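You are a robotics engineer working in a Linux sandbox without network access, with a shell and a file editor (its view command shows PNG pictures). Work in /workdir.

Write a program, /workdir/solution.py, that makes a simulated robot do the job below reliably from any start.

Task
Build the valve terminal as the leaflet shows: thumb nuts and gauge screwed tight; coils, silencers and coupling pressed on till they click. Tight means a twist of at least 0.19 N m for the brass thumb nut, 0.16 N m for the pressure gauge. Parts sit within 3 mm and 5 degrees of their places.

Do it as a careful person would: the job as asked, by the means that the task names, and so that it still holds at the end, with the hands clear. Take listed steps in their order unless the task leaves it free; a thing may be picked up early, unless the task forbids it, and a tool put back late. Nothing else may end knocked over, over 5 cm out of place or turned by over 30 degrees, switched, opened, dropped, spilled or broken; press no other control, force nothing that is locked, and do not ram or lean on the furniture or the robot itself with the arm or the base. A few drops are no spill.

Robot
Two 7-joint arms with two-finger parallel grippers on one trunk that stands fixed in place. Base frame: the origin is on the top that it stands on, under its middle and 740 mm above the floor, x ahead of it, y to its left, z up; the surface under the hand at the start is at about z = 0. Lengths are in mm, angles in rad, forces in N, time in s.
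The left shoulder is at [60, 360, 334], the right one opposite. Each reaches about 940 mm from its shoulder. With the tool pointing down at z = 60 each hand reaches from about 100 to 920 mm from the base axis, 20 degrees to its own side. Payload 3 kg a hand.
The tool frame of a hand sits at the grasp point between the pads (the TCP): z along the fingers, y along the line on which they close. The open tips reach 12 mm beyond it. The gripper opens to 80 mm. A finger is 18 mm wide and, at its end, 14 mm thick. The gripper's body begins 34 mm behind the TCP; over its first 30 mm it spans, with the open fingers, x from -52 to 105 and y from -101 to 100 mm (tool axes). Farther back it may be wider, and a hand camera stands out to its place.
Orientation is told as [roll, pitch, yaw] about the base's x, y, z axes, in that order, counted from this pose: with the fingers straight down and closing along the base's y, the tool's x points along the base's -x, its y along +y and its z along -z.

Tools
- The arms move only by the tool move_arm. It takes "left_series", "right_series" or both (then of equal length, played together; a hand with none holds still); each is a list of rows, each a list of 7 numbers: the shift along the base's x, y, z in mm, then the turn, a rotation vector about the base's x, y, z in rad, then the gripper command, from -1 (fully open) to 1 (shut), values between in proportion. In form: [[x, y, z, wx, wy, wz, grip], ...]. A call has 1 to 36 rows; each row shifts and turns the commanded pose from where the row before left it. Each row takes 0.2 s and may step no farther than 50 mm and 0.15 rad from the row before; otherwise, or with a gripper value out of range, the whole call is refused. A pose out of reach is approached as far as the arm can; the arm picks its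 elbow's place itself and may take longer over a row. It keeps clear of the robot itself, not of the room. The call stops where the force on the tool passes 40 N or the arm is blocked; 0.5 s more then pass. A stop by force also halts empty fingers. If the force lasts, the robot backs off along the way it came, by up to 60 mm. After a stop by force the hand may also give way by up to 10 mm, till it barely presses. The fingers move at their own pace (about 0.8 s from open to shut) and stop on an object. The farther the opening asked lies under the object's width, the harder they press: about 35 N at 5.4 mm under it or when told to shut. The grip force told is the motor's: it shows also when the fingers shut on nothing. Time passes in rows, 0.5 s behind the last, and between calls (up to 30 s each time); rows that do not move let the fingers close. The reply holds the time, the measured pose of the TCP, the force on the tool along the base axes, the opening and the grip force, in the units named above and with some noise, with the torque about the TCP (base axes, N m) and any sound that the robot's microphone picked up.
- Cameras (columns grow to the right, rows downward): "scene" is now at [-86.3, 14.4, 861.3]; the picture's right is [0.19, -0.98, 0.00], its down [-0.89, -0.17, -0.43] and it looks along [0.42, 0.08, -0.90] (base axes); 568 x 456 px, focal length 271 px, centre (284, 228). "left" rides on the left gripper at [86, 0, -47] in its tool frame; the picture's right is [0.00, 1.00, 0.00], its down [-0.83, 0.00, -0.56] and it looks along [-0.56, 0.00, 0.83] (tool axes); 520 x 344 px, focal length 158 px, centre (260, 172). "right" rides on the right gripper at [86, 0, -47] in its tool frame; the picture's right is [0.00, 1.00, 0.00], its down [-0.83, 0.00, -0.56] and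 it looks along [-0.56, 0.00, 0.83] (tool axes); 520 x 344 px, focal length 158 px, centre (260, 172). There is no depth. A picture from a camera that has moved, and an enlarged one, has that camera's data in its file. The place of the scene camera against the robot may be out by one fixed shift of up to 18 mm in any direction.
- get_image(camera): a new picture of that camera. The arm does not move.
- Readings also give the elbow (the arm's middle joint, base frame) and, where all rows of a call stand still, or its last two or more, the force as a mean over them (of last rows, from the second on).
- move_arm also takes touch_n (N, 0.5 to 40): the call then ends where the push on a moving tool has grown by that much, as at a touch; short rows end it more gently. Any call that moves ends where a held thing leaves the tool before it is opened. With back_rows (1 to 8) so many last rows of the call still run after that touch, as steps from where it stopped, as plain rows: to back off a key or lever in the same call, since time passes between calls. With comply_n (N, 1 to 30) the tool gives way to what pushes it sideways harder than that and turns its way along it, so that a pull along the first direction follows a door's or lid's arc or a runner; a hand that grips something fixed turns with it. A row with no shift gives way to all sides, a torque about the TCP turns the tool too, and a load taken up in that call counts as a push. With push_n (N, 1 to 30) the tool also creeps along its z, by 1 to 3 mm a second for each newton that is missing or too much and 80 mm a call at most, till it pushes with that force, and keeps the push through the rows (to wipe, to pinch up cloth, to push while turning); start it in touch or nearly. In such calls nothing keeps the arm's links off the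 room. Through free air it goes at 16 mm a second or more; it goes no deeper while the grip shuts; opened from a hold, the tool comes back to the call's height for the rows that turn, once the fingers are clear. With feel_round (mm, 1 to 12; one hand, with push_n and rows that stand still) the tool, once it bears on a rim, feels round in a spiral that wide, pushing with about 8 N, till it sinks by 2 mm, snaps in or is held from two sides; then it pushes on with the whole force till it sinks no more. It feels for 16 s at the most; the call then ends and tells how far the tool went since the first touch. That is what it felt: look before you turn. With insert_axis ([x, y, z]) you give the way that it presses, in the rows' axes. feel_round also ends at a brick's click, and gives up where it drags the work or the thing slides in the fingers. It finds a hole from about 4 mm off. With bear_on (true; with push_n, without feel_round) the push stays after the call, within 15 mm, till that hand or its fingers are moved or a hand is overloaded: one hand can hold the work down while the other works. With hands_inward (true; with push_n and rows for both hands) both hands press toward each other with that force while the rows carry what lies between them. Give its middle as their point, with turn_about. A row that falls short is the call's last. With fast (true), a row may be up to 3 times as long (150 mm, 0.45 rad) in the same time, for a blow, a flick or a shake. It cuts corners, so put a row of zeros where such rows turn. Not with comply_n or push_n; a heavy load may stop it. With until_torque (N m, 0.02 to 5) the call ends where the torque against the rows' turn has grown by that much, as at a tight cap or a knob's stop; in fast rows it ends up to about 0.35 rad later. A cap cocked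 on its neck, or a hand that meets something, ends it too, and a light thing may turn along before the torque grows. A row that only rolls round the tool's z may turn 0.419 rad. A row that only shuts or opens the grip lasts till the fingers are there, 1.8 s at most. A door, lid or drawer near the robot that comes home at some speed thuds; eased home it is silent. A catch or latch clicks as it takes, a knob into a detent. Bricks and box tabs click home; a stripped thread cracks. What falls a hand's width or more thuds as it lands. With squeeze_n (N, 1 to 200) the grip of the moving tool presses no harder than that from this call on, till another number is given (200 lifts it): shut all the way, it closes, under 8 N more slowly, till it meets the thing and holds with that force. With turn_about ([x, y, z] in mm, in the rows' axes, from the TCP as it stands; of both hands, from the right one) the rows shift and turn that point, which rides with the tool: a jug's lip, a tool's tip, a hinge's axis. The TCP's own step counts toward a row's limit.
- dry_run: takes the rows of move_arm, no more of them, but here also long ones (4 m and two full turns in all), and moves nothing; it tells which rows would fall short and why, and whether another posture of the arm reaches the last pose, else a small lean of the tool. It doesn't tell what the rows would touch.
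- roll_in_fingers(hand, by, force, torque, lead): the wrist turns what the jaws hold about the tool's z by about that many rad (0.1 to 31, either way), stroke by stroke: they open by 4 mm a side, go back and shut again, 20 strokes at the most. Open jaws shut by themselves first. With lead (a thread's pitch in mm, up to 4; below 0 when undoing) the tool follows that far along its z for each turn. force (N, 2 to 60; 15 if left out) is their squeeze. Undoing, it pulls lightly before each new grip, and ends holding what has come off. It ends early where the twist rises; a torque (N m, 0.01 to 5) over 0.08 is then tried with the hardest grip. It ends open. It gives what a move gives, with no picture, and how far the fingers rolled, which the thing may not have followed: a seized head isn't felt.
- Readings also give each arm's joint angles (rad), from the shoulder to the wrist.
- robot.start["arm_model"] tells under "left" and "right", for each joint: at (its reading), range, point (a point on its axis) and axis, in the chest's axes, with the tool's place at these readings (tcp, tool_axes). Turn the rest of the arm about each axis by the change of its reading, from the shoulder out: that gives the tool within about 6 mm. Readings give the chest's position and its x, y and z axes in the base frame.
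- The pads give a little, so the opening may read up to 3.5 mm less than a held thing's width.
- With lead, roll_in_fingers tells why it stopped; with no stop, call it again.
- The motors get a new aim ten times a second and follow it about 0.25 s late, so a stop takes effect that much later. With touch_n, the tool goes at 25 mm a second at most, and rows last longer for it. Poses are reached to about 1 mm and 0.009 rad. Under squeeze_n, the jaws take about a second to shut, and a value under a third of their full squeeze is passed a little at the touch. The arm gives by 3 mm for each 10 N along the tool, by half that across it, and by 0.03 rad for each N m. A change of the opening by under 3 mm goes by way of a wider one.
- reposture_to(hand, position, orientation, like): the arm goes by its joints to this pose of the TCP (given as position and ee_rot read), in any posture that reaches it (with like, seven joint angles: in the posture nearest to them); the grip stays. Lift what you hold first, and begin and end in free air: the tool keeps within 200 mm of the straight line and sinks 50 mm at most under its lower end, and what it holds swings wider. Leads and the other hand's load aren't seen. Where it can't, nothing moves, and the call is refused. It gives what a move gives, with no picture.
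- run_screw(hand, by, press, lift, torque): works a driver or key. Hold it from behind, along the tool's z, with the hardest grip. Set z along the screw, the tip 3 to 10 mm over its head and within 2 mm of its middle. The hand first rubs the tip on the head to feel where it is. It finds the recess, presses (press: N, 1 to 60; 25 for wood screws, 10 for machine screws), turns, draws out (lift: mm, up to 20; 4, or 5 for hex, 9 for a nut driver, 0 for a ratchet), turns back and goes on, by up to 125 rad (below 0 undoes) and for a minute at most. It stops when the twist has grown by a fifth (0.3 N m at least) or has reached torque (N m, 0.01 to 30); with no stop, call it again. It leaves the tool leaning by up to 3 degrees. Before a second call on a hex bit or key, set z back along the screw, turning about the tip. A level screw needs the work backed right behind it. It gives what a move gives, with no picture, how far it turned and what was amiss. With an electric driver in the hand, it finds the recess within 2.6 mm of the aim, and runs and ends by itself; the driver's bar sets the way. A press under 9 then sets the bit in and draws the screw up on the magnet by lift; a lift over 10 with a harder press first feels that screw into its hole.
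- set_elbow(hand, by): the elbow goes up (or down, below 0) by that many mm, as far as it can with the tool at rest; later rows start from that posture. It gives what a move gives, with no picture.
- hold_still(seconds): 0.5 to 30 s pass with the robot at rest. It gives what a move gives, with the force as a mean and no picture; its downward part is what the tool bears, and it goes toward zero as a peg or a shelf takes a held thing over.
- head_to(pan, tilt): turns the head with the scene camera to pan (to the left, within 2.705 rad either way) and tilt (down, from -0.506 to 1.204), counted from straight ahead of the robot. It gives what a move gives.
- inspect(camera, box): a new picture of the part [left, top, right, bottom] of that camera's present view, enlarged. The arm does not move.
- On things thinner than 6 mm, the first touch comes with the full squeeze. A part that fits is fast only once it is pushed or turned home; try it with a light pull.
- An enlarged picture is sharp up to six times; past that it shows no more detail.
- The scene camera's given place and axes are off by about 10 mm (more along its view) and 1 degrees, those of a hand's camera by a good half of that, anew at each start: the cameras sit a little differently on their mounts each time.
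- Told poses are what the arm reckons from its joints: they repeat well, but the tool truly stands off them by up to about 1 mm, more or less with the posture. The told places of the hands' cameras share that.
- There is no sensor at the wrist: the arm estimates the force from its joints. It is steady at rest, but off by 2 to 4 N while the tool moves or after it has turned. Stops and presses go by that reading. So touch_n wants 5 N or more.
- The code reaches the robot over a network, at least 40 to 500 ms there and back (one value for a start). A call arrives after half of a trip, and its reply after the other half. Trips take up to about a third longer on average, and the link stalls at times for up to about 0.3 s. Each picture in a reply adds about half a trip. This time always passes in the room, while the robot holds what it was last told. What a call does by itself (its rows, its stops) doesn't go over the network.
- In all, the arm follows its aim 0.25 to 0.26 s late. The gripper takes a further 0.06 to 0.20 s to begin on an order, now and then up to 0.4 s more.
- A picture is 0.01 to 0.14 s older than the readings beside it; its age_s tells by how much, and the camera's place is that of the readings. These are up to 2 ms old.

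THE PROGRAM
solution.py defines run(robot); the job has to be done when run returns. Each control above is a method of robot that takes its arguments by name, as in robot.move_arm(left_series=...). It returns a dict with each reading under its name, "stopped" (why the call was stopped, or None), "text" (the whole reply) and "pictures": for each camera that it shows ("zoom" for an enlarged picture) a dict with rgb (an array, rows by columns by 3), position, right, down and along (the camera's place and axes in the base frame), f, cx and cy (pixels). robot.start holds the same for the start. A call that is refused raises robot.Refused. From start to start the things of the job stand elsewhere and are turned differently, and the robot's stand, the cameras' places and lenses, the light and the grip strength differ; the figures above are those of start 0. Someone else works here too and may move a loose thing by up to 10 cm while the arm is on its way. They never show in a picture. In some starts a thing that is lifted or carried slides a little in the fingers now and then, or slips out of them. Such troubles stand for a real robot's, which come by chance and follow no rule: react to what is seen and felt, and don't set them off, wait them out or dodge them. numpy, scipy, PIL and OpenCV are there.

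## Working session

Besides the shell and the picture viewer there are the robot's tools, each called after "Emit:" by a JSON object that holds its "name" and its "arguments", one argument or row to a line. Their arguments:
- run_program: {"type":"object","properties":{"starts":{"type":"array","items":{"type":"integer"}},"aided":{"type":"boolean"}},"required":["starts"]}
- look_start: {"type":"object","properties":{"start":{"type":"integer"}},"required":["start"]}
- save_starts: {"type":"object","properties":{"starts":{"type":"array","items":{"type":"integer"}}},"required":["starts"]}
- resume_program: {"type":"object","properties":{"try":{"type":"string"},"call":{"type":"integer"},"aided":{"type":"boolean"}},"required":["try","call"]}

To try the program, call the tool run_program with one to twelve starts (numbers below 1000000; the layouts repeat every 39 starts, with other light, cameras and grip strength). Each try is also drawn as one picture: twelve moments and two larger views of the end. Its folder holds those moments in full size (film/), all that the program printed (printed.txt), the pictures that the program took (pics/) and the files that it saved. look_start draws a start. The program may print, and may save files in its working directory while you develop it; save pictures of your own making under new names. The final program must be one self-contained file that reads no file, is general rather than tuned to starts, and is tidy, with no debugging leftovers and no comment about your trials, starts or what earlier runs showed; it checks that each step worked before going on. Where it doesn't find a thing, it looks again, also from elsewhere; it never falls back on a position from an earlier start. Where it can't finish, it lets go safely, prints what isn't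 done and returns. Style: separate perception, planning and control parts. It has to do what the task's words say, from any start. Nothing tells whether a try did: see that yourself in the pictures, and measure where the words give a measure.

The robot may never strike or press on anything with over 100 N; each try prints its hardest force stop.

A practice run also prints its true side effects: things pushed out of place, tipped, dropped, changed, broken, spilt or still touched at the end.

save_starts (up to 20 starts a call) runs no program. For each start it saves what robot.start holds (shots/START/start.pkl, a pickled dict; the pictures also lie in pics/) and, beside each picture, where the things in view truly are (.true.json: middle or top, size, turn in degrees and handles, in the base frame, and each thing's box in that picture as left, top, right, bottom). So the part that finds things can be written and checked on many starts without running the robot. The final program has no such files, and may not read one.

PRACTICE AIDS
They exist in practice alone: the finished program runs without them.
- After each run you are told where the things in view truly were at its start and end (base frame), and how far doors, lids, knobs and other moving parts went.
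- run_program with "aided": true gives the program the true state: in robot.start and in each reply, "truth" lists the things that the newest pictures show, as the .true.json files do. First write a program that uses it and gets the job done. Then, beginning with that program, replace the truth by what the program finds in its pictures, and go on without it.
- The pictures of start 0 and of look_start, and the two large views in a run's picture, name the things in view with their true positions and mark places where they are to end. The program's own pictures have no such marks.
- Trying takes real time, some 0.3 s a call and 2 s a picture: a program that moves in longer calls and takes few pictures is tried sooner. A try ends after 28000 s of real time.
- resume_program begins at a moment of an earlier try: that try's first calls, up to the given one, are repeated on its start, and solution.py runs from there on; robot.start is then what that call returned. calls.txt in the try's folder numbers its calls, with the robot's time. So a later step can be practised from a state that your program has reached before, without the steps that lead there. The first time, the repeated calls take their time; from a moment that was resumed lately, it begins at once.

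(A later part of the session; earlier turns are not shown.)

```bash
cd /workdir && cat src/c_perception.py
```

```text
# ======================================================================================================================
# Perception
# ======================================================================================================================

def colour_shares(colours):
    """How much each colour (1 = the table's grey) is pale, dark, yellow, green, red and blue, along a new first axis."""
    hsv = cv2.cvtColor(colours.reshape(-1, 1, 3).astype(np.float32), cv2.COLOR_RGB2HSV)
    hue, saturation, value = hsv.reshape(-1, 3).T
    vivid = ramp(saturation, 0.25, 0.42) * ramp(saturation * value, 0.07, 0.15)
    dark = (1 - vivid) * (1 - ramp(value, 0.38, 0.6))
    hues = [vivid * ((hue - low) % 360 < width) for low, width in ((22, 58), (80, 100), (290, 92), (180, 110))]
    return np.stack([1 - vivid - dark, dark, *hues]).reshape(6, *colours.shape[:-1])


def camera_pose(picture):
    """Where a picture says that it was taken from: x to its right, y down, z along the view."""
    frame = pose(picture["position"])
    axes = np.array([picture["right"], picture["down"], picture["along"]], float).T
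    frame[:3, :3] = Rotation.from_matrix(axes).as_matrix()
    return frame


class View:
    """A picture with its camera. Screens, (solids, pose) each, are the parts of the robot that stand in the way."""

    def __init__(self, picture, correction, screens):
        self.told = camera_pose(picture)
        self.pose = self.told @ correction
        self.focal, self.centre = picture["f"], np.array([picture["cx"], picture["cy"]]) - 0.5
        rgb = cv2.GaussianBlur(np.asarray(picture["rgb"], np.float32), (0, 0), 0.6)
        coarse = rgb[2::4, 2::4]
        pixels = np.indices(coarse.shape[:2])[::-1].reshape(2, -1).T * 4 + 2
        targets = carried(self.pose, np.c_[pixels - self.centre, np.full(len(pixels), self.focal)])
        free = np.ones(len(pixels), bool)
        for solids, frame in screens:
            free &= cast(solids, carried(inv(frame), self.pose[:3, 3]), carried(inv(frame), targets))[1] < 0
        free = cv2.erode(free.reshape(coarse.shape[:2]).astype(np.uint8), np.ones((3, 3), np.uint8))
        grey = (free > 0) & (coarse.min(2) > 0.72 * coarse.max(2)) & (coarse.min(2) > 45)
        table = np.median(coarse[grey], axis=0) if grey.sum() > 50 else np.full(3, 150, np.float32)
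        self.layers = np.dstack([rgb / table, cv2.resize(free, rgb.shape[1::-1], interpolation=cv2.INTER_NEAREST)])

    def sample(self, points):
        """The colours at a grid of points in the room, and whether the picture shows each."""
        local = carried(inv(self.pose), points)
        pixels = self.centre + self.focal * local[..., :2] / np.maximum(local[..., 2:], 1e-3)
        values = cv2.remap(self.layers, np.clip(pixels, -9, 9999).astype(np.float32), None, cv2.INTER_LINEAR)
        return values[..., :3], values[..., 3] > 0.99


# Edges of a model that were looked for in a picture: the points (in the model's frame), the normals of the planes
# through the eye in which the picture has them, their weights (0 where none was found), and a pixel's size there.
Edges = namedtuple("Edges", "points normals weights grain")


def expected_edges(kind, eye, grain):
    """The points of a model at which the eye should see a change of colour, the way along and the way across the
    edge at each, and the colours on both sides."""
    lines = [outline(solid, eye) for solid in kind.solids]
    points, ways = (np.vstack(column) for column in zip(*lines))
    on_box = np.concatenate([np.full(len(line[0]), not solid.round) for solid, line in zip(kind.solids, lines)])
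    across = unit(np.cross(points - eye, ways))
    offsets = np.array([-2 * grain, -0.08, 0, 0.08, 2 * grain])
    reach, met = cast(kind.solids, eye, (points + offsets[:, None, None] * across).reshape(-1, 3))
    reach, met = reach.reshape(5, -1), met.reshape(5, -1)
    colours = kind.colours[met]
    keep = ((1 - reach[2]) * norm(points - eye, axis=1) < 0.4) & (colours[0] == colours[1]) & (colours[3] == colours[4])
    keep &= (colours[1] != colours[3]) | on_box
    return points[keep], ways[keep], across[keep], colours[1, keep], colours[3, keep]


def hidden(points, eye, things):
    """Which of the points lie behind one of the things."""
    behind = np.zeros(len(points), bool)
    for thing in things:
        back = inv(thing.pose)
        behind |= cast(thing.kind.solids, carried(back, eye), carried(back, points))[0] < 0.99
    return behind


def find_edges(view, kind, frame, reach, others=()):
    """Looks for the edges of a model within some reach of where its pose puts them. Other things may hide some."""
    eye = carried(inv(frame), view.pose[:3, 3])
    grain = max(carried(inv(view.pose) @ frame, kind.middle)[2], 40) / view.focal
    points, ways, across, before, behind = expected_edges(kind, eye, min(grain, 0.6))
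    step = max(0.7 * grain, reach / 14)
    count = int(max(reach / step, 3)) + 5
    offsets = np.arange(-count, count + 1) * step
    lines = points[:, None] + offsets[:, None] * across[:, None]
    samples = [view.sample(carried(frame, lines + aside * ways[:, None])) for aside in (-0.4, 0, 0.4)]
    colours, shown = np.mean([sample[0] for sample in samples], 0), samples[1][1]

    def likeness(wanted, other):
        shares = np.concatenate([colour_shares(colours), np.ones((1, *shown.shape))])
        rows = np.arange(len(points))
        unlike = np.where(((wanted == ANY) & (other != PALE))[:, None], 1 - 0.6 * shares[other, rows], 1)
        return shares[wanted, rows] * unlike * shown

    slope = norm(colours[:, 5:-1] + colours[:, 4:-2] - colours[:, 2:-4] - colours[:, 1:-5], axis=2) / 2
    left, middle, right = slope[:, :-2], slope[:, 1:-1], slope[:, 2:]
    contrast = middle / (colours[:, 4:-4].max(2) + 0.2)
    fitting = likeness(before, behind)[:, 1:-7] * likeness(behind, before)[:, 7:-1]
    merit = fitting * np.sqrt(np.minimum(contrast, 1)) * (1 - 0.5 * np.abs(offsets[4:-4]) / offsets[-5])
    merit *= (middle >= left) & (middle > right) & (contrast > 0.07) & (fitting > 0.15)
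    best = (np.arange(len(points)), merit.argmax(1))
    peak = (left[best] - right[best]) / np.minimum(2 * (left[best] - 2 * middle[best] + right[best]), -1e-6)
    found = points + (offsets[4:-4][best[1]] + np.clip(peak, -0.5, 0.5) * step)[:, None] * across
    faint = (before == behind) | (np.isin(before, (PALE, ANY)) & np.isin(behind, (PALE, ANY)))
    weights = (merit[best] > 0) * np.where(faint, 0.4, 1.0)
    keep = shown[:, count - 3:count + 4].all(1) & ~hidden(carried(frame, points), view.pose[:3, 3], others)
    return Edges(points[keep], unit(np.cross(found - eye, ways))[keep] @ frame[:3, :3].T, weights[keep], grain)


def fit_pose(views, thing, leeway, others=(), axes=np.eye(3), reach=4.0):
    """Refines the pose of a thing until its edges lie on those of the pictures.

    leeway: how far it may be off, as three shifts and three turns along the given axes.
    """
    kind, frame, leeway = thing.kind, thing.pose, np.array(leeway, float)
    change = np.zeros(6)
    for search in (reach, reach, reach / 2, 1.2, 0.8):
        edges = [find_edges(view, kind, frame, search, others) for view in views]
        points, normals, weights = (np.concatenate([each[k] for each in edges]) for k in range(3))
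        if np.count_nonzero(weights) < 10:
            return Thing(kind, thing.pose, 0.0)
        eyes = np.concatenate([each.normals @ view.pose[:3, 3] for each, view in zip(edges, views)])
        tolerance = max(0.35, max(each.grain for each in edges))
        for scale in np.geomspace(max(search, tolerance), max(search / 4, 0.6 * tolerance), 5):
            placed = carried(frame, points)
            misses = np.sum(normals * placed, 1) - eyes
            slopes = np.c_[normals @ axes, np.cross(placed - carried(frame, kind.middle), normals) @ axes]
            trust = weights / (1 + (misses / scale) ** 2) ** 2 / tolerance ** 2
            change -= np.linalg.solve(slopes.T * trust @ slopes + np.diag(leeway ** -2),
                                      slopes.T * trust @ misses + change / leeway ** 2)
            frame = moved(thing.pose, axes @ change[:3], axes @ change[3:], thing.middle)
    return Thing(kind, frame, np.mean((weights > 0) * (1 - ramp(np.abs(misses), tolerance, 2 * tolerance))))


def best_first(scored):
    return sorted(scored, key=lambda each: -each[0])


# A patch of one colour in a Ground: its middle cell, the bearing of its length, its area and all its cells.
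Seed = namedtuple("Seed", "colour cell way area cells")


class Ground:
    """Pictures from one place, laid flat on a level plane as a map of colours in which things are recognised."""

    CELL = 1.25
    HALO, RIM = 6, 12  # the layers of merit behind those of the six colours
    NUDGES = np.array(list(itertools.product(range(-3, 4), repeat=2)))

    def __init__(self, views, low, high, height=0.0):
        self.eye, self.low, self.height = views[0].pose[:3, 3], np.array(low[:2], float), height
        self.shape = tuple(np.ceil((np.array(high[:2]) - self.low) / self.CELL).astype(int))
        colours, self.shown = np.ones((*self.shape, 3), np.float32), np.zeros(self.shape, bool)
        rims = np.zeros(self.shape, np.float32)
        points = self.point(np.moveaxis(np.indices(self.shape), 0, -1))
        for view in views:
            tile, shown = view.sample(points)
            bright = np.log(tile.max(2) + 0.2)
            slope = np.hypot(cv2.Sobel(bright, -1, 1, 0), cv2.Sobel(bright, -1, 0, 1))
            colours[shown], rims[shown] = tile[shown], (slope * ~self.widened(~shown, 3))[shown]
            self.shown |= shown
        self.shares, self.brightness = colour_shares(colours), np.log(colours.max(2) + 0.2)
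        self.merit = np.concatenate([1.6 * self.shares - 0.6, -0.8 * self.shares,
                                     [cv2.blur(ramp(rims, 0.1, 0.5), (2, 2)) * 0.6 - 0.2]]) * self.shown
        self.merit[PALE] = 0.7 * (self.shares[PALE] - 1) * self.shown
        self.open = self.shown.copy()

    def point(self, cells):
        cells = np.asarray(cells)
        return np.concatenate([self.low + cells * self.CELL, np.full((*cells.shape[:-1], 1), self.height)], -1)

    def along_sight(self, points, z):
        """Where the lines of sight through the points cross a height."""
        rays = points - self.eye
        return self.eye + rays * (z - self.eye[2]) / np.minimum(rays[..., 2:], -1)

    def widened(self, mask, by):
        size = 2 * round(by / self.CELL) + 1
        return cv2.dilate(mask.astype(np.uint8), cv2.getStructuringElement(cv2.MORPH_ELLIPSE, (size, size))) > 0

    def render(self, thing):
        """The cells around a thing, the solid that each shows (-1 for none), and the height at which it does."""
        corners = (self.along_sight(carried(thing.pose, thing.kind.corners), self.height)[:, :2] - self.low) / self.CELL
        low = np.clip(corners.min(0) - 4, 0, np.array(self.shape) - 1).astype(int)
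        high = np.clip(corners.max(0) + 5, low + 1, self.shape).astype(int)
        cells = np.moveaxis(np.indices(high - low), 0, -1) + low
        back = inv(thing.pose)
        reach, met = cast(thing.kind.solids, carried(back, self.eye), carried(back, self.point(cells).reshape(-1, 3)))
        return cells, met.reshape(high - low), (self.eye[2] + reach * (self.height - self.eye[2])).reshape(high - low)

    def shows(self, points):
        """Which of the points lie in what the pictures show."""
        cells = np.round((self.along_sight(points, self.height)[:, :2] - self.low) / self.CELL).astype(int)
        inside = np.clip(cells, 0, np.array(self.shape) - 1)
        return self.shown[tuple(inside.T)] & (cells == inside).all(1)

    def explain(self, thing, margin=2.5):
        """Marks what a known thing covers, so that nothing else is recognised in it but on the manifold's metal."""
        cells, met, _ = self.render(thing)
        covered = (met >= 0) & ((thing.kind is not MANIFOLD) | (thing.kind.colours[met] != PALE))
        rows, columns = cells[self.widened(covered, margin)].T
        self.open[rows, columns] = False
        self.merit[:, rows, columns] = 0

    def score(self, thing, seed=None):
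        """Slides a thing to where it covers its own colours best, beginning with its patch of the seed's colour on
        the seed. Gives the area that it explains there, and the thing."""
        cells, met, heights = self.render(thing)
        colours, body = thing.kind.colours[met], met >= 0
        vivid = (colours != PALE) & (colours != ANY)
        anchor = vivid if seed is None else colours == seed.colour
        if anchor.sum() < 6 or (seed and anchor.sum() > 5 * seed.area):
            return 0.0, Thing(thing.kind, thing.pose, 0.0)
        outside = ~self.widened(body, 1.3)
        masks = [(colour, colours == colour) for colour in set(thing.kind.colours) - {PALE, ANY}]
        masks += [(self.HALO + colour, self.widened(mask, 3.8) & outside) for colour, mask in masks]
        masks += [(PALE, (colours == PALE) & ~self.widened(vivid, 1.3)),
                  (self.RIM, (colours != ANY) & self.widened(~body, 1.3))]
        spots = np.vstack([cells[mask] for _, mask in masks])
        layers = np.concatenate([np.full(mask.sum(), layer) for layer, mask in masks])
        shift = np.round(seed.cell - cells[anchor].mean(0)).astype(int) if seed else np.zeros(2, int)
        for _ in range(25):
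            inside = ((spots + shift >= 3) & (spots + shift < np.array(self.shape) - 3)).all(1)
            places = (spots[inside] + shift) @ (self.shape[1], 1)
            totals = self.merit.take(layers[inside] * self.shown.size + places
                                     + (self.NUDGES @ (self.shape[1], 1))[:, None]).sum(1)
            nudge = self.NUDGES[np.argmax(totals - 0.05 * norm(self.NUDGES, axis=1))]
            shift = shift + nudge
            if np.abs(nudge).max() < 3 or totals.max() < 0:
                break
        visible = self.open.take(places[(layers[inside] > PALE) & (layers[inside] < self.HALO)]).sum()
        nearness = (self.eye[2] - heights[vivid].mean()) / (self.eye[2] - self.height)
        frame = moved(thing.pose, (*(shift * self.CELL * nearness), 0))
        return totals.max(), Thing(thing.kind, frame, totals.max() / (max(visible, 0.5 * vivid.sum()) + 20))

    def polish(self, thing, swing):
        """The best score of a thing over ever finer turns about the vertical."""
        best = self.score(thing)
        while swing * thing.kind.size.max() > 2:
            tries = [moved(best[1].pose, turn=(0, 0, turn), about=best[1].middle) for turn in (-swing, swing)]
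            best = best_first([best] + [self.score(Thing(thing.kind, frame)) for frame in tries])[0]
            swing /= 2
        return best

    def seeds(self, colour):
        """The patches of a colour that nothing explains yet, the largest first. Long thin yellow ones are tape."""
        mask = (self.shares[colour] > 0.5) & self.open
        masks = [~self.widened(~self.widened(mask, 2.5), 2.5)]
        if colour == YELLOW:
            thick = self.widened(~self.widened(~(mask | self.holes(mask)), 6.3), 6.3)
            masks = [thick, mask & ~self.widened(thick, 1.3)]
        seeds = []
        for thin, mask in enumerate(masks):
            count, labels, stats, _ = cv2.connectedComponentsWithStats(mask.astype(np.uint8))
            for label, (left, top, width, height, area) in zip(range(1, count), stats[1:]):
                if area >= 12 and not (thin and max(width, height) * self.CELL > 60):
                    cells = np.argwhere(labels[top:top + height, left:left + width] == label) + (top, left)
                    way = bearing(np.linalg.eigh(np.cov(cells.T))[1][:, 1])
                    seeds.append(Seed(colour, cells.mean(0), way, area, cells))
        return sorted(seeds, key=lambda seed: -seed.area)

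    def holes(self, mask):
        _, labels, stats, _ = cv2.connectedComponentsWithStats((~mask).astype(np.uint8), connectivity=4)
        return stats[labels, cv2.CC_STAT_AREA] * self.CELL ** 2 < 200

    def readings(self, seed, kinds, floors):
        """What a patch may be: for each kind and way of resting, the score and the thing; the best first."""
        readings = []
        for kind in kinds:
            if seed.colour not in kind.colours:
                continue
            heights = floors(kind, self.along_sight(self.point(seed.cell), 20))
            for order, (floor, rest) in enumerate(itertools.product(heights, kind.rests)):
                period = kind.period if abs(rest[2, 2]) > 0.99 else 2 * PI
                spot = self.along_sight(self.point(seed.cell), floor + kind.middle[2])
                tries = [self.score(Thing(kind, pose((*spot[:2], floor), (0, 0, seed.way + yaw)) @ rest), seed)
                         for yaw in np.arange(0, max(period - 0.1, 0.1), PI / 6)]
                tries = [self.polish(thing, PI / 12 if period else 0)
                         for _, thing in best_first(tries)[:1 if order else 3] if thing.match > 0.2 * bool(order)]
                readings += [(area * (0.9 if order else 1.0), thing) for area, thing in best_first(tries)[:1]]
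        return best_first(readings)

    def recognise(self, kinds, floors):
        """Goes through the coloured patches and gives, for each thing found, its likely readings."""
        found, strange = [], []
        for colour in (GREEN, RED, YELLOW, BLUE, DARK):
            for seed in self.seeds(colour)[:25]:
                if self.open[tuple(seed.cells.T)].mean() < 0.4:
                    continue
                readings = [each for each in self.readings(seed, kinds, floors) if each[1].match > 0.42]
                if readings:
                    found.append([thing for area, thing in readings if area > 0.7 * readings[0][0]])
                    self.explain(readings[0][1])
                else:
                    strange.append(seed)
        for seed in strange:
            shadow = seed.colour == DARK and np.median(self.brightness[tuple(seed.cells.T)]) > np.log(0.47)
            if seed.area > 60 and self.open[tuple(seed.cells.T)].mean() > 0.6 and not shadow:
                found.append([Thing(CLUTTER, pose((*self.along_sight(self.point(seed.cell), 10)[:2], 0)), 0.0)])
        return found


def find_manifold(views, low, high, yaws):
    """Finds the manifold by the dark dots of its stations and its ports. None if it does not show."""
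    ground = Ground(views, low, high, MANIFOLD_TOP)
    darker = cv2.GaussianBlur(ground.brightness, (0, 0), 5.0) - cv2.GaussianBlur(ground.brightness, (0, 0), 1.6)
    coloured = cv2.GaussianBlur(ground.shares[YELLOW:].sum(0), (0, 0), 4.0)
    dots, busy = np.clip(darker / 0.15, -1, 1) * ground.shown - 3 * coloured, ramp(np.abs(darker), 0.02, 0.15)
    spots = np.array([solid.middle for solid in MANIFOLD.solids if solid.colour != PALE])
    best = Thing(MANIFOLD, pose(), 0.0)
    for yaw, scale in itertools.product(yaws, (0.97, 1.0, 1.03)):
        total = np.zeros(ground.shape, np.float32)
        for layer, places in ((dots, spots), (-busy, spots + (0, 20, 0))):
            for row, column in carried(spin(yaw), places)[:, :2] * scale / ground.CELL:
                total += np.roll(layer, (-round(row), -round(column)), (0, 1))
        if total.max() / len(spots) > best.match:
            middle = ground.point(np.unravel_index(total.argmax(), ground.shape))
            best = Thing(MANIFOLD, pose((*middle[:2], 0), (0, 0, yaw)), total.max() / len(spots))
    return best if best.match > 0.35 else None


def find_leaflet(ground, manifold):
    """Finds the leaflet behind the manifold by the coloured parts in its pictures. None if it does not show."""
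    tries = []
    for seed in ground.seeds(BLUE):
        spot = ground.along_sight(ground.point(seed.cell), 48)
        if carried(inv(manifold), spot)[0] > 140 and seed.area > 200:
            for yaw in (-0.08, 0, 0.08):
                turn = spin(bearing(manifold[:3, 0]) + yaw)
                frame = pose((*spot[:2], 0)) @ turn @ pose((-25, 100, 0)) @ raised(LEAFLET.rests[0], -11.7)
                tries.append(ground.score(Thing(LEAFLET, frame), seed))
    thing = ground.polish(best_first(tries)[0][1], 0.04)[1] if tries else None
    return thing if thing and thing.match > 0.35 else None


def usual_leaflet(manifold):
    """A leaflet that stands close behind the manifold, to keep clear of as long as the true one has not been seen."""
    return Thing(LEAFLET, manifold @ pose((175, 25, -11.7)) @ LEAFLET.rests[0])


def calibrate(views, sightings, manifold, manifold_leeway):
    """Fits the camera's place on its mount, and the manifold's pose, to the dots in some views of it.

    Gives the correction to the told pose of the camera, the manifold's pose, and the share of the dots' edges that
    then agree with the pictures.
    """
    leeway = np.array([10, 10, 10, 0.015, 0.015, 0.015, manifold_leeway, manifold_leeway, manifold_leeway / 200])
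    dots = np.array([solid.middle for solid in MANIFOLD.solids if solid.colour == DARK])

    def unpack(values):
        return pose(values[:3], values[3:6]), moved(manifold, (*values[6:8], 0), (0, 0, values[8]))

    def misses(values, matches):
        correction, frame = unpack(values)
        return np.concatenate([np.sum(normals * carried(inv(view.told @ correction) @ frame, points), 1) / grain
                               for view, (points, normals, grain) in zip(views, matches)] + [values / leeway / 2])

    def rough_match(view, sighting):
        sights = carried(inv(view.pose) @ sighting, dots)
        return np.tile(dots, (2, 1)), np.vstack([unit(np.cross(sights, way)) for way in np.eye(3)[:2]]), 4.0

    def edge_match(view, frame, reach):
        edges = find_edges(view, MANIFOLD, frame, reach)
        keep = edges.weights == 1
        return edges.points[keep], edges.normals[keep] @ view.pose[:3, :3], edges.grain

    values, matches = np.zeros(9), [rough_match(*each) for each in zip(views, sightings)]
    for reach in (3.0, 2.0, 1.0, 1.0):
        values = least_squares(misses, values, x_scale=leeway, loss="soft_l1", args=(matches,)).x
        correction, frame = unpack(values)
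        for view in views:
            view.pose = view.told @ correction
        matches = [edge_match(view, frame, reach) for view in views]
    agreeing = np.sum(np.abs(misses(values, matches)[:-9]) < 0.8)
    return correction, frame, agreeing / (14 * len(dots))


ON_LEVEL = (5, 5, 0.1, 0.002, 0.002, 0.2)  # the leeway of a thing that rests on a known level
ANYHOW = (8, 8, 8, 0.25, 0.25, 0.25)


def best_fit(views, readings, others):
    """Of some readings of a thing, the one whose edges agree best with the views, refined."""
    fits = [fit_pose(views, reading, ON_LEVEL, others) for reading in readings[:5]]
    return best_first([(fit.match + 0.7 * reading.match + 0.08 * (fit.tilt() < 0.3), fit)
                       for fit, reading in zip(fits, readings)])[0][1]


def fit_load(views, tool, load):
    """Where a held thing sits in the tool's frame, given where it was last known to."""
    expected = Thing(load.kind, tool @ load.pose)
    firm = fit_pose(views, expected, (0.12, 0.12, 0.04, 0.001, 0.002, 0.004), axes=tool[:3, :3], reach=1.5)
    tries = [(firm.match + 0.12, firm)]
    for along, deeper in ((0, 0), (0, 6), (-5, 3), (5, 3)) if firm.match < 0.75 else ():
        guess = Thing(load.kind, moved(expected.pose, tool[:3, :3] @ (along, 0, deeper)))
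        slid = fit_pose(views, guess, (0.5, 0.12, 0.8, 0.001, 0.012, 0.004), axes=tool[:3, :3], reach=5.0)
        tries.append((slid.match, slid))
    best = best_first(tries)[0][1]
    return Thing(load.kind, inv(tool) @ best.pose, best.match)


class Bench:
    """What is known of the bench: the manifold, the parts seated on it, and all that lies or stands round it."""

    def __init__(self, frames):
        self.frames = frames  # the manifold's pose as each arm has measured it, the nearer arm's first
        self.frame = next(iter(frames.values()))
        self.fixed, self.keep_out = [Thing(MANIFOLD, self.frame)], [Thing(SURROUNDINGS, self.frame)]
        self.seated, self.loose = [], []
        area = surface(WORK_AREA, 25)
        self.spots = carried(self.frame, area[area[:, 2] == 0])
        self.seen = np.zeros(len(self.spots), bool)

    def things(self):
        return self.fixed + self.keep_out + self.seated + self.loose

    def seat(self, step, side):
        return self.frames[side] @ step.seat

    def built(self):
        return self.fixed + self.seated

    def in_view(self, ground, points):
        return ground.shows(points) & ~hidden(points, ground.eye, self.built())

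    def take_stock(self, views, points, close=False):
        """Renews what is known round the points. In close views each part is checked and measured by its edges.

        Gives the things that were found there.
        """
        ground = Ground(views, points.min(0), points.max(0))
        for thing in self.built():
            ground.explain(thing, 8 if thing.kind is LEAFLET else 3.5)

        def shown(thing):
            return self.in_view(ground, thing.points()[::5]).mean()

        found = []
        for readings in ground.recognise((*PARTS, HOLDER, CAP), self.floors):
            thing = readings[0]
            if close and thing.kind in PARTS:
                thing = best_fit(views, readings, self.built())
                if thing.match < 0.5:
                    continue
            if shown(thing) > 0.6 and gaps([WORK_AREA], carried(inv(self.frame), [thing.middle * (1, 1, 0)]))[0] <= 0:
                found.append(thing)
        self.loose = found + [thing for thing in self.loose if shown(thing) < 0.9 and not any(
            other.kind is thing.kind and norm(other.middle - thing.middle) < 20 for other in found)]
        self.seen |= self.in_view(ground, self.spots) & self.in_view(ground, self.spots + (0, 0, 40))
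        for thing in found:
            rail = Thing(RAIL, moved(self.frame, (thing.middle - self.frame[:3, 3]) * (1, 1, 0)))
            if thing.kind is PLATE and abs(thing.pose[2, 3] - RAIL_TOP) < 1 and all(
                    norm(rail.middle - other.middle) > 15 for other in self.keep_out):
                self.keep_out.append(rail)
        return found

    def floors(self, kind, point):
        """The heights of the levels on which a thing near a point may rest."""
        floors = [RAIL_TOP, 0] if kind is PLATE else [0]
        for thing in self.fixed[:1] + [thing for thing in self.seated if thing.kind.period]:
            body = thing.kind.solids[0]
            top = carried(thing.pose, body.middle + body.half)[2]
            if gaps([body], carried(inv(thing.pose), [(*point[:2], top)]))[0] < 15 + top / 2:
                floors.append(round(top))
        return list(dict.fromkeys(floors))
```

```bash
cd /workdir && cat build.py dev/foot.py dev/ed.py; ls dev runs; cat dev/x1.py
```

```text
"""build.py final | dev [run call] [experiment file]"""
import sys,glob
s=''.join(open(f).read().rstrip('\n')+'\n\n\n' for f in sorted(glob.glob('/workdir/src/[a-f]_*.py'))).rstrip('\n')+'\n'
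a=sys.argv[1:]
if a[0]=='dev':
    s+=open('/workdir/dev/foot.py').read()+f'RESUME={(a[1],int(a[2])) if len(a)>2 else None}\n'
    if a[-1].endswith('.py'): s+=open(a[-1]).read()
compile(s,'solution.py','exec')
open('/workdir/solution.py','w').write(s); print(len(s.splitlines()),'lines')

# ---- dev footer ----
import sys as _sys, time as _time, pickle as _pickle, traceback as _tb, os as _os
np.set_printoptions(precision=3, suppress=True, linewidth=200)
def _d(t):
    if t is None: return 'None'
    return f'{t.kind.name.split()[-1]}({t.pose[0,3]:.1f},{t.pose[1,3]:.1f},{t.pose[2,3]:.1f} y{np.degrees(bearing(t.pose[:3,0])):.1f} t{np.degrees(t.tilt()):.1f} m{t.match:.2f})'
def _t(T):
    return 'None' if T is None else f'[{T[0,3]:.1f},{T[1,3]:.1f},{T[2,3]:.1f} h{np.degrees(wrapped(heading_of(T))):.0f} l{-np.degrees(np.arctan2(T[2,0],-T[2,2])):.0f}]'
class _Proxy:
    def __init__(s, r, n=0): s._r, s.n, s.start, s.Refused, s.t, s.truth = r, n, r.start, r.Refused, 0, None
    limit = 1e9
    def __getattr__(s, name):
        if name.startswith('_'): raise AttributeError(name)
        f = getattr(s._r, name)
        def g(**k):
            s.n += 1
            opts = {a: (len(b) if a.endswith('series') else np.round(b, 2).tolist() if isinstance(b, (list, float)) else b) for a, b in k.items() if a != 'insert_axis'}
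            try: r = f(**k)
            except s.Refused as e:
                print(f'  #{s.n} {name} {opts} REFUSED {e}', flush=True); s.n -= 1; raise
            s.t = r.get('time_s', s.t)
            if s.t > s.limit: raise SystemError('dev limit')
            if r.get('truth'): s.truth = r['truth']
            h = k.get('hand') or ('left' if 'left_series' in k else 'right')
            if name == 'dry_run': print(f'  #{s.n} dry', 'ok' if 'every row' in r['text'] else r['text'][:330].replace('\n', ' '), flush=True)
            elif h + '_position' in r and name != 'head_to':
                extra = [l for l in r['text'].split('\n') if not l.startswith(('left_', 'right_', 'chest', 'head pan', 'time_s', 'left joints', 'right joints', 'stops so'))]
                print(f'  #{s.n} t{s.t:.0f}', '' if name == 'move_arm' else name, str(opts).replace("'", '').replace('_series', ''), r[h + '_position'], r[h + '_ee_rot'], 'F', r[h + '_force'], 'T', r[h + '_wrist_torque'][2], 'o', r[h + '_opening'], 'q', np.round(r[h + '_joint angles'], 1).tolist() if name != 'move_arm' or len(k[h + '_series']) > 8 else '', *extra, flush=True)
            else: print(f'  #{s.n} {name}', *opts.values(), flush=True)
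            return r
        return g
def _wrap(owner, name, show):
    f = owner[name] if isinstance(owner, dict) else getattr(owner, name)
    def g(*a, **k):
        t = _time.process_time(); r = f(*a, **k); t = _time.process_time() - t
        print(f'{name}:', show(r, *a), f'cpu{t:.1f}' if t > .5 else '', flush=True); return r
    owner.__setitem__(name, g) if isinstance(owner, dict) else setattr(owner, name, g)
_wrap(Bench, 'take_stock', lambda r, *a: _dump('stock', *a) + ' '.join(_d(t) for t in r))
_wrap(Planner, 'plan', lambda r, s, step, things, *a: f'{step.part.name} of {len(things)}: ' + (f'{r.side} cost {r.cost:.1f} {_d(r.thing)} {_t(r.pick.tool)} w{r.grasp.width} o{r.pick.opening} c{r.pick.cost:.1f}' if r else 'None'))
def _true(kind, p):
    T = [t for t in (_R[0].truth or []) if 'centre' in t and kind.name.split()[-1] in t['name']]
    if not T: return ''
    t = min(T, key=lambda t: norm(np.array(t['centre']) - p))
    return f"TRUE-est {np.round(np.array(t['centre']) - p, 1)} y{t['yaw']} t{t['tilt']}"
_wrap(globals(), 'fit_load', lambda r, v, t, l: _dump('load', v, t, l) + f'{_d(l)} -> {_d(r)} ' + _true(l.kind, carried(t, r.middle)))
_wrap(globals(), 'calibrate', lambda r, v, *a: f'{np.r_[difference(np.eye(4), r[0])]} {r[1][:2,3]} {bearing(r[1][:3,0]):.4f} agree {r[2]:.2f}/{len(v)}')
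_wrap(globals(), 'find_manifold', lambda r, *a: _d(r))
_wrap(globals(), 'find_leaflet', lambda r, *a: _d(r))
_fit = fit_pose
def fit_pose(*a, **k):
    r = _fit(*a, **k); who = _sys._getframe(1).f_code.co_name
    if who not in ('best_fit', '<listcomp>', 'fit_load'): print(f'fit[{who}]: {_d(a[1])} -> {_d(r)}', _dump(who, a, k, r), _true(r.kind, r.middle), flush=True)
    return r
class _Pickler(_pickle.Pickler):
    def persistent_id(s, o):
        if isinstance(o, _Proxy): return 'robot'
        if isinstance(o, (Kind, type)):
            for n, v in globals().items():
                if v is o: return n
    def reducer_override(s, o):
        return (View, o._args) if isinstance(o, View) else NotImplemented
_vi = View.__init__
def _v(s, *a): _vi(s, *a); s._args = a
View.__init__ = _v
_R, LIMIT = [None], 260
def _dump(name, *a):
    if not _R[0]: return ''
    with open(f'd_{_R[0].n}_{name}.pkl', 'wb') as f: _Pickler(f).dump(a)
    return ''
def _restore(path, robot):
    class U(_pickle.Unpickler):
        def persistent_load(s, n): return robot if n == 'robot' else globals()[n]
    return U(open(path, 'rb')).load()
_persist = Job.persist
def _p(s, action, *a):
    print(f'== {action.__name__} {len(s.bench.seated)} {a[0].part.name if a and isinstance(a[0], Step) else ""} call {s.robot.n} t{s.robot.t:.0f}', flush=True)
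    with open(f'state_{s.robot.n}.pkl', 'wb') as f: _Pickler(f).dump(s.__dict__)
    s.robot.limit = s.robot.t + LIMIT if s.robot.t else 1e9
    return _persist(s, action, *a)
Job.persist = _p
_run = run
def run(robot):
    out = _sys.stdout; _sys.stdout = open('out.txt', 'w'); t = _time.time()
    robot = _R[0] = _Proxy(robot, RESUME[1] if RESUME else 0); robot.t = robot.start.get('time_s', 0)
    if RESUME:
        def init(s, r):
            s.__dict__.update(_restore(f'/workdir/runs/{RESUME[0]}/state_{RESUME[1]}.pkl', r))
        Job.__init__, Job.prepare = init, lambda s: None
    try: (globals().get('experiment') or _run)(robot)
    except Exception: print(_tb.format_exc()); print(_tb.format_exc()[-600:], file=out)
    print(f'END t{robot.t:.0f} real {_time.time() - t:.0f} cpu {_time.process_time():.0f}', flush=True)
    _sys.stdout = out
def sub(f,a,b,n=1):
    f='/workdir/'+f if '/' in f else '/workdir/src/'+f
    s=open(f).read(); assert s.count(a)>=1,(f,a); open(f,'w').write(s.replace(a,b) if n==0 else s.replace(a,b,n))
def cut(f,a,b,new):
    "replace from a up to (not including) b"
    f='/workdir/'+f if '/' in f else '/workdir/src/'+f
    s=open(f).read(); i=s.index(a); j=s.index(b,i+1) if b else len(s); open(f,'w').write(s[:i]+new+s[j:])
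A,B,C,D,E,F='a_geometry.py','b_things.py','c_perception.py','d_planning.py','e_control.py','f_job.py'
dev:
cal0r.npy
ed.py
foot.py
kin0.py
lay.py
m.png
m2.png
mont.py
o.txt
ov.py
ov0.png
ov12.png
ov18.png
ov6.png
p1.py
p2.py
p3.py
p4.py
p5.py
p6.py
p7.py
pics.py
t1.py
t10.py
t11.py
t12.py
t2.py
t3.py
t4.py
t5.py
t6.py
t7.py
t8.py
t9.py
u.py
v.py
x1.py
xlib.py

runs:
002_start1
003_start0
004_start0
005_start1
005_start11
005_start8
006_start3
007_start3
008_start3
009_start0
010_start0
010_start14
010_start3
010_start9
011_start14
012_start0
012_start3
013_start3
014_start3
def experiment(robot):
    j=Job(robot); a=j.arm
    for x in j.arms.values(): x.aim=x.tool
    bar=[t for t in j.bench.loose if t.kind is BAR][0]
    def see():
        v=a.look(around(bar.middle,130)); print(_true(BAR,np.zeros(3)))
    T=tool_pose((498,35.5,24),bearing(bar.pose[:3,0])-PI/2); a.asked=40
    a.travel(lifted(T),j.planner.room(),[T]); see(); a.move(raised(T,10)); a.lower(T); a.press(8,1.2)
    a.play(between(a.aim,moved(a.aim,(-25,0,0)),5),push_n=8); a.rise(); see()
    T=moved(T,(-25,0,0)); a.move(raised(T,10)); a.lower(T); a.press(5,1.2)
    a.play(between(a.aim,moved(a.aim,(-25,0,0)),5),push_n=5); a.rise(); see()
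    j.bench.take_stock(a.look(around(bar.middle,170)),around(bar.middle,200),True)
    j.build()
```

```bash
cd /workdir && grep -l roll_in runs/*/calls.txt; grep -h roll_in runs/*/calls.txt | head -10; grep -h -i -E "rolled|twist" runs/*/printed.txt runs/*/out.txt 2>/dev/null | cut -c1-400 | head -12; tail -42 runs/014_start3/out.txt | cut -c1-260; ls runs/014_start3 | grep -v '^d_'
```

```text
runs/006_start3/calls.txt
154 280.9 s roll_in_fingers
156 341.5 s roll_in_fingers
188 382.3 s roll_in_fingers
190 384.5 s roll_in_fingers
r [339.5, -208.3, 97.2] [0.0, 0.0, -1.053] F [1.8, -0.6, 0.0] T [-0.08, 0.09, -0.04] o 38.6 0.1 None ['stops so far: 2, the hardest at 40 N', 'fingers rolled: 10.472', 'strokes: 7'] 52.253843545913696 67.49999999999997
pic 29 right rolled 1.2
r [339.3, -208.2, 95.3] [0.009, 0.009, -0.883] F [1.5, -1.3, -0.5] T [0.05, 0.07, -0.05] o 37.6 0.0 None ['stops so far: 2, the hardest at 40 N', 'fingers rolled: 3.491', 'strokes: 7'] 61.70939755439758 60.60000000000002
pic 30 right rolled 1.2
r [287.3, -129.4, 50.8] [0.0, -0.001, 0.005] F [0.4, -0.4, -0.1] T [0.15, -0.04, 0.0] o 0.0 29.5 the jaws are shut, and hold nothing ['stops so far: 2, the hardest at 40 N', 'fingers rolled: 0.0', 'strokes: 0', 'stopped: the jaws are shut, and hold nothing'] 2.2207415103912354 2.1999999999999886
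pic 37 right rolled 1.0
r [287.3, -129.4, 50.8] [0.0, -0.001, 0.005] F [0.4, -0.3, -0.1] T [0.16, -0.04, -0.01] o 0.0 29.7 the jaws are shut, and hold nothing ['stops so far: 2, the hardest at 40 N', 'fingers rolled: 0.0', 'strokes: 0', 'stopped: the jaws are shut, and hold nothing'] 2.389371395111084 2.1999999999999886
pic 38 right rolled 0.7
  #449 dry ok
  #450 t630  {left: 8} [377.6, -320.4, 116.2] [0.005, 0.007, -0.789] F [1.7, -2.1, 0.2] T -0.12 o 42.6 q 
  #451 inspect left [119, 51, 388, 229]
take_stock: nut(377.8,-319.9,0.0 y129.6 t0.0 m0.99) coupling(443.7,-281.4,-0.0 y177.4 t0.0 m0.89) holder(272.1,-362.6,0.0 y88.7 t0.0 m0.96) cpu1.6
plan: thumb nut of 1: left cost 1.6 nut(377.8,-319.9,0.0 y129.6 t0.0 m0.99) [377.8,-319.9,15.5 h-45 l0] w24.5 o42.5 c0.0 
  #452 t633  {left: 4} [377.9, -320.0, 34.3] [0.002, 0.003, -0.79] F [1.6, -3.3, 2.0] T 0.06 o 42.6 q 
  #453 inspect left [181, 169, 320, 261]
fit[fetch]: nut(377.8,-319.9,0.0 y129.6 t0.0 m0.99) -> nut(377.5,-319.8,-0.0 y130.0 t0.0 m0.98)  TRUE-est [ 0.5 -1.2  0.5] y-84.0 t0
fit[fetch]: nut(377.5,-319.8,-0.0 y130.0 t0.0 m0.98) -> nut(377.7,-319.9,-0.0 y131.0 t0.0 m0.99)  TRUE-est [ 0.3 -1.1  0.5] y-84.0 t0
  #454 t634  {left: 1} [377.7, -319.7, 33.9] [0.002, 0.003, -0.79] F [1.8, -3.1, 1.4] T 0.11 o 42.6 q 
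  #455 t636  {left: 5, touch_n: 8} [378.0, -320.3, 14.8] [0.004, 0.003, -0.79] F [-0.1, 0.4, 2.4] T 0.0 o 42.6 q 
  #456 t637  {left: 1, touch_n: 8} [378.1, -320.3, 14.7] [0.009, 0.009, -0.791] F [-0.3, 0.1, -1.0] T -0.01 o 42.6 q 
  #457 t638  {left: 1, touch_n: 8} [378.1, -320.2, 16.0] [0.009, 0.009, -0.784] F [0.4, 0.4, 0.2] T -0.03 o 42.6 q 
  #458 t638  {left: 1, touch_n: 8} [377.9, -320.3, 16.1] [0.009, 0.008, -0.792] F [0.1, -0.3, 0.5] T -0.05 o 42.6 q 
  #459 t640  {left: 1} [378.0, -320.3, 15.9] [0.009, 0.009, -0.791] F [0.3, -0.2, 0.2] T -0.03 o 23.8 q 
  #460 t642  {left: 5} [377.7, -320.1, 117.0] [0.009, 0.01, -0.791] F [1.3, 0.2, -2.1] T 0.04 o 23.8 q 
  #461 dry ok
  #462 t644  {left: 8} [339.1, 8.3, 117.7] [0.009, 0.009, -0.791] F [-1.1, -1.0, -3.4] T -0.33 o 23.8 q 
  #463 t645  {left: 1} [339.2, 8.0, 112.7] [0.009, 0.009, -0.791] F [-0.5, 0.3, -2.0] T -0.25 o 23.8 q 
  #464 inspect left [175, 193, 316, 286]
fit_load: nut(0.3,0.0,16.1 y180.0 t179.5 m1.00) -> nut(0.3,0.0,16.1 y-180.0 t179.5 m0.94) TRUE-est [ 0.  -0.4 -0.1] y-85.0 t0 
  #465 t646  {left: 1} [339.1, 9.0, 100.7] [0.009, 0.009, -0.791] F [-1.9, 0.2, -2.0] T -0.08 o 23.8 q 
  #466 t647  {left: 1} [339.1, 9.0, 99.7] [-0.004, 0.009, -0.791] F [-0.5, 0.1, -2.5] T -0.16 o 23.8 q 
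  #467 t648  {left: 1} [339.0, 8.9, 100.2] [-0.004, 0.009, -0.791] F [-0.9, 0.8, -2.4] T -0.11 o 23.8 q 
  #468 t649  {left: 1} [339.1, 9.0, 101.2] [-0.004, 0.009, -0.791] F [-0.4, 1.4, -2.2] T -0.13 o 23.8 q 
  #469 t651  {left: 9, push_n: 8, comply_n: 3} [339.1, 8.4, 89.8] [0.0, 0.012, -0.792] F [-0.1, -0.2, 8.9] T 0.03 o 23.8 q [0.8, 0.2, 0.1, 2.6, -0.1, 0.4, 0.2]
  #470 t652  {left: 1} [339.1, 8.4, 89.8] [0.002, 0.012, -0.792] F [1.0, -1.2, -0.4] T -0.06 o 32.7 q 
  #471 t653  {left: 1} [338.0, 9.0, 109.5] [0.002, 0.025, -0.791] F [-0.6, -0.4, -1.9] T -0.34 o 32.7 q 
  #472 inspect left [160, 147, 343, 268]
fit[seen_on_seat]: nut(339.3,9.0,74.0 y-0.2 t0.0 m1.00) -> nut(338.9,9.0,74.0 y-0.2 t0.1 m0.94)  TRUE-est [ 0.1 -1.  -0.5] y-87.0 t0
Traceback (most recent call last):
  File "solution.py", line 1826, in run
    try: (globals().get('experiment') or _run)(robot)
         ~~~~~~~~~~~~~~~~~~~~~~~~~~~~~~~~~~~~~^^^^^^^
  File "solution.py", line 1843, in experiment
    j.build()
    ~~~~~~~^^
  File "solution.py", line 1727, in build
    raise LookupError("thread")
LookupError: thread

END t653 real 180 cpu 10
calls.txt
film
film.png
out.txt
pics
printed.txt
solution.py
state_423.pkl
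state_448.pkl
```

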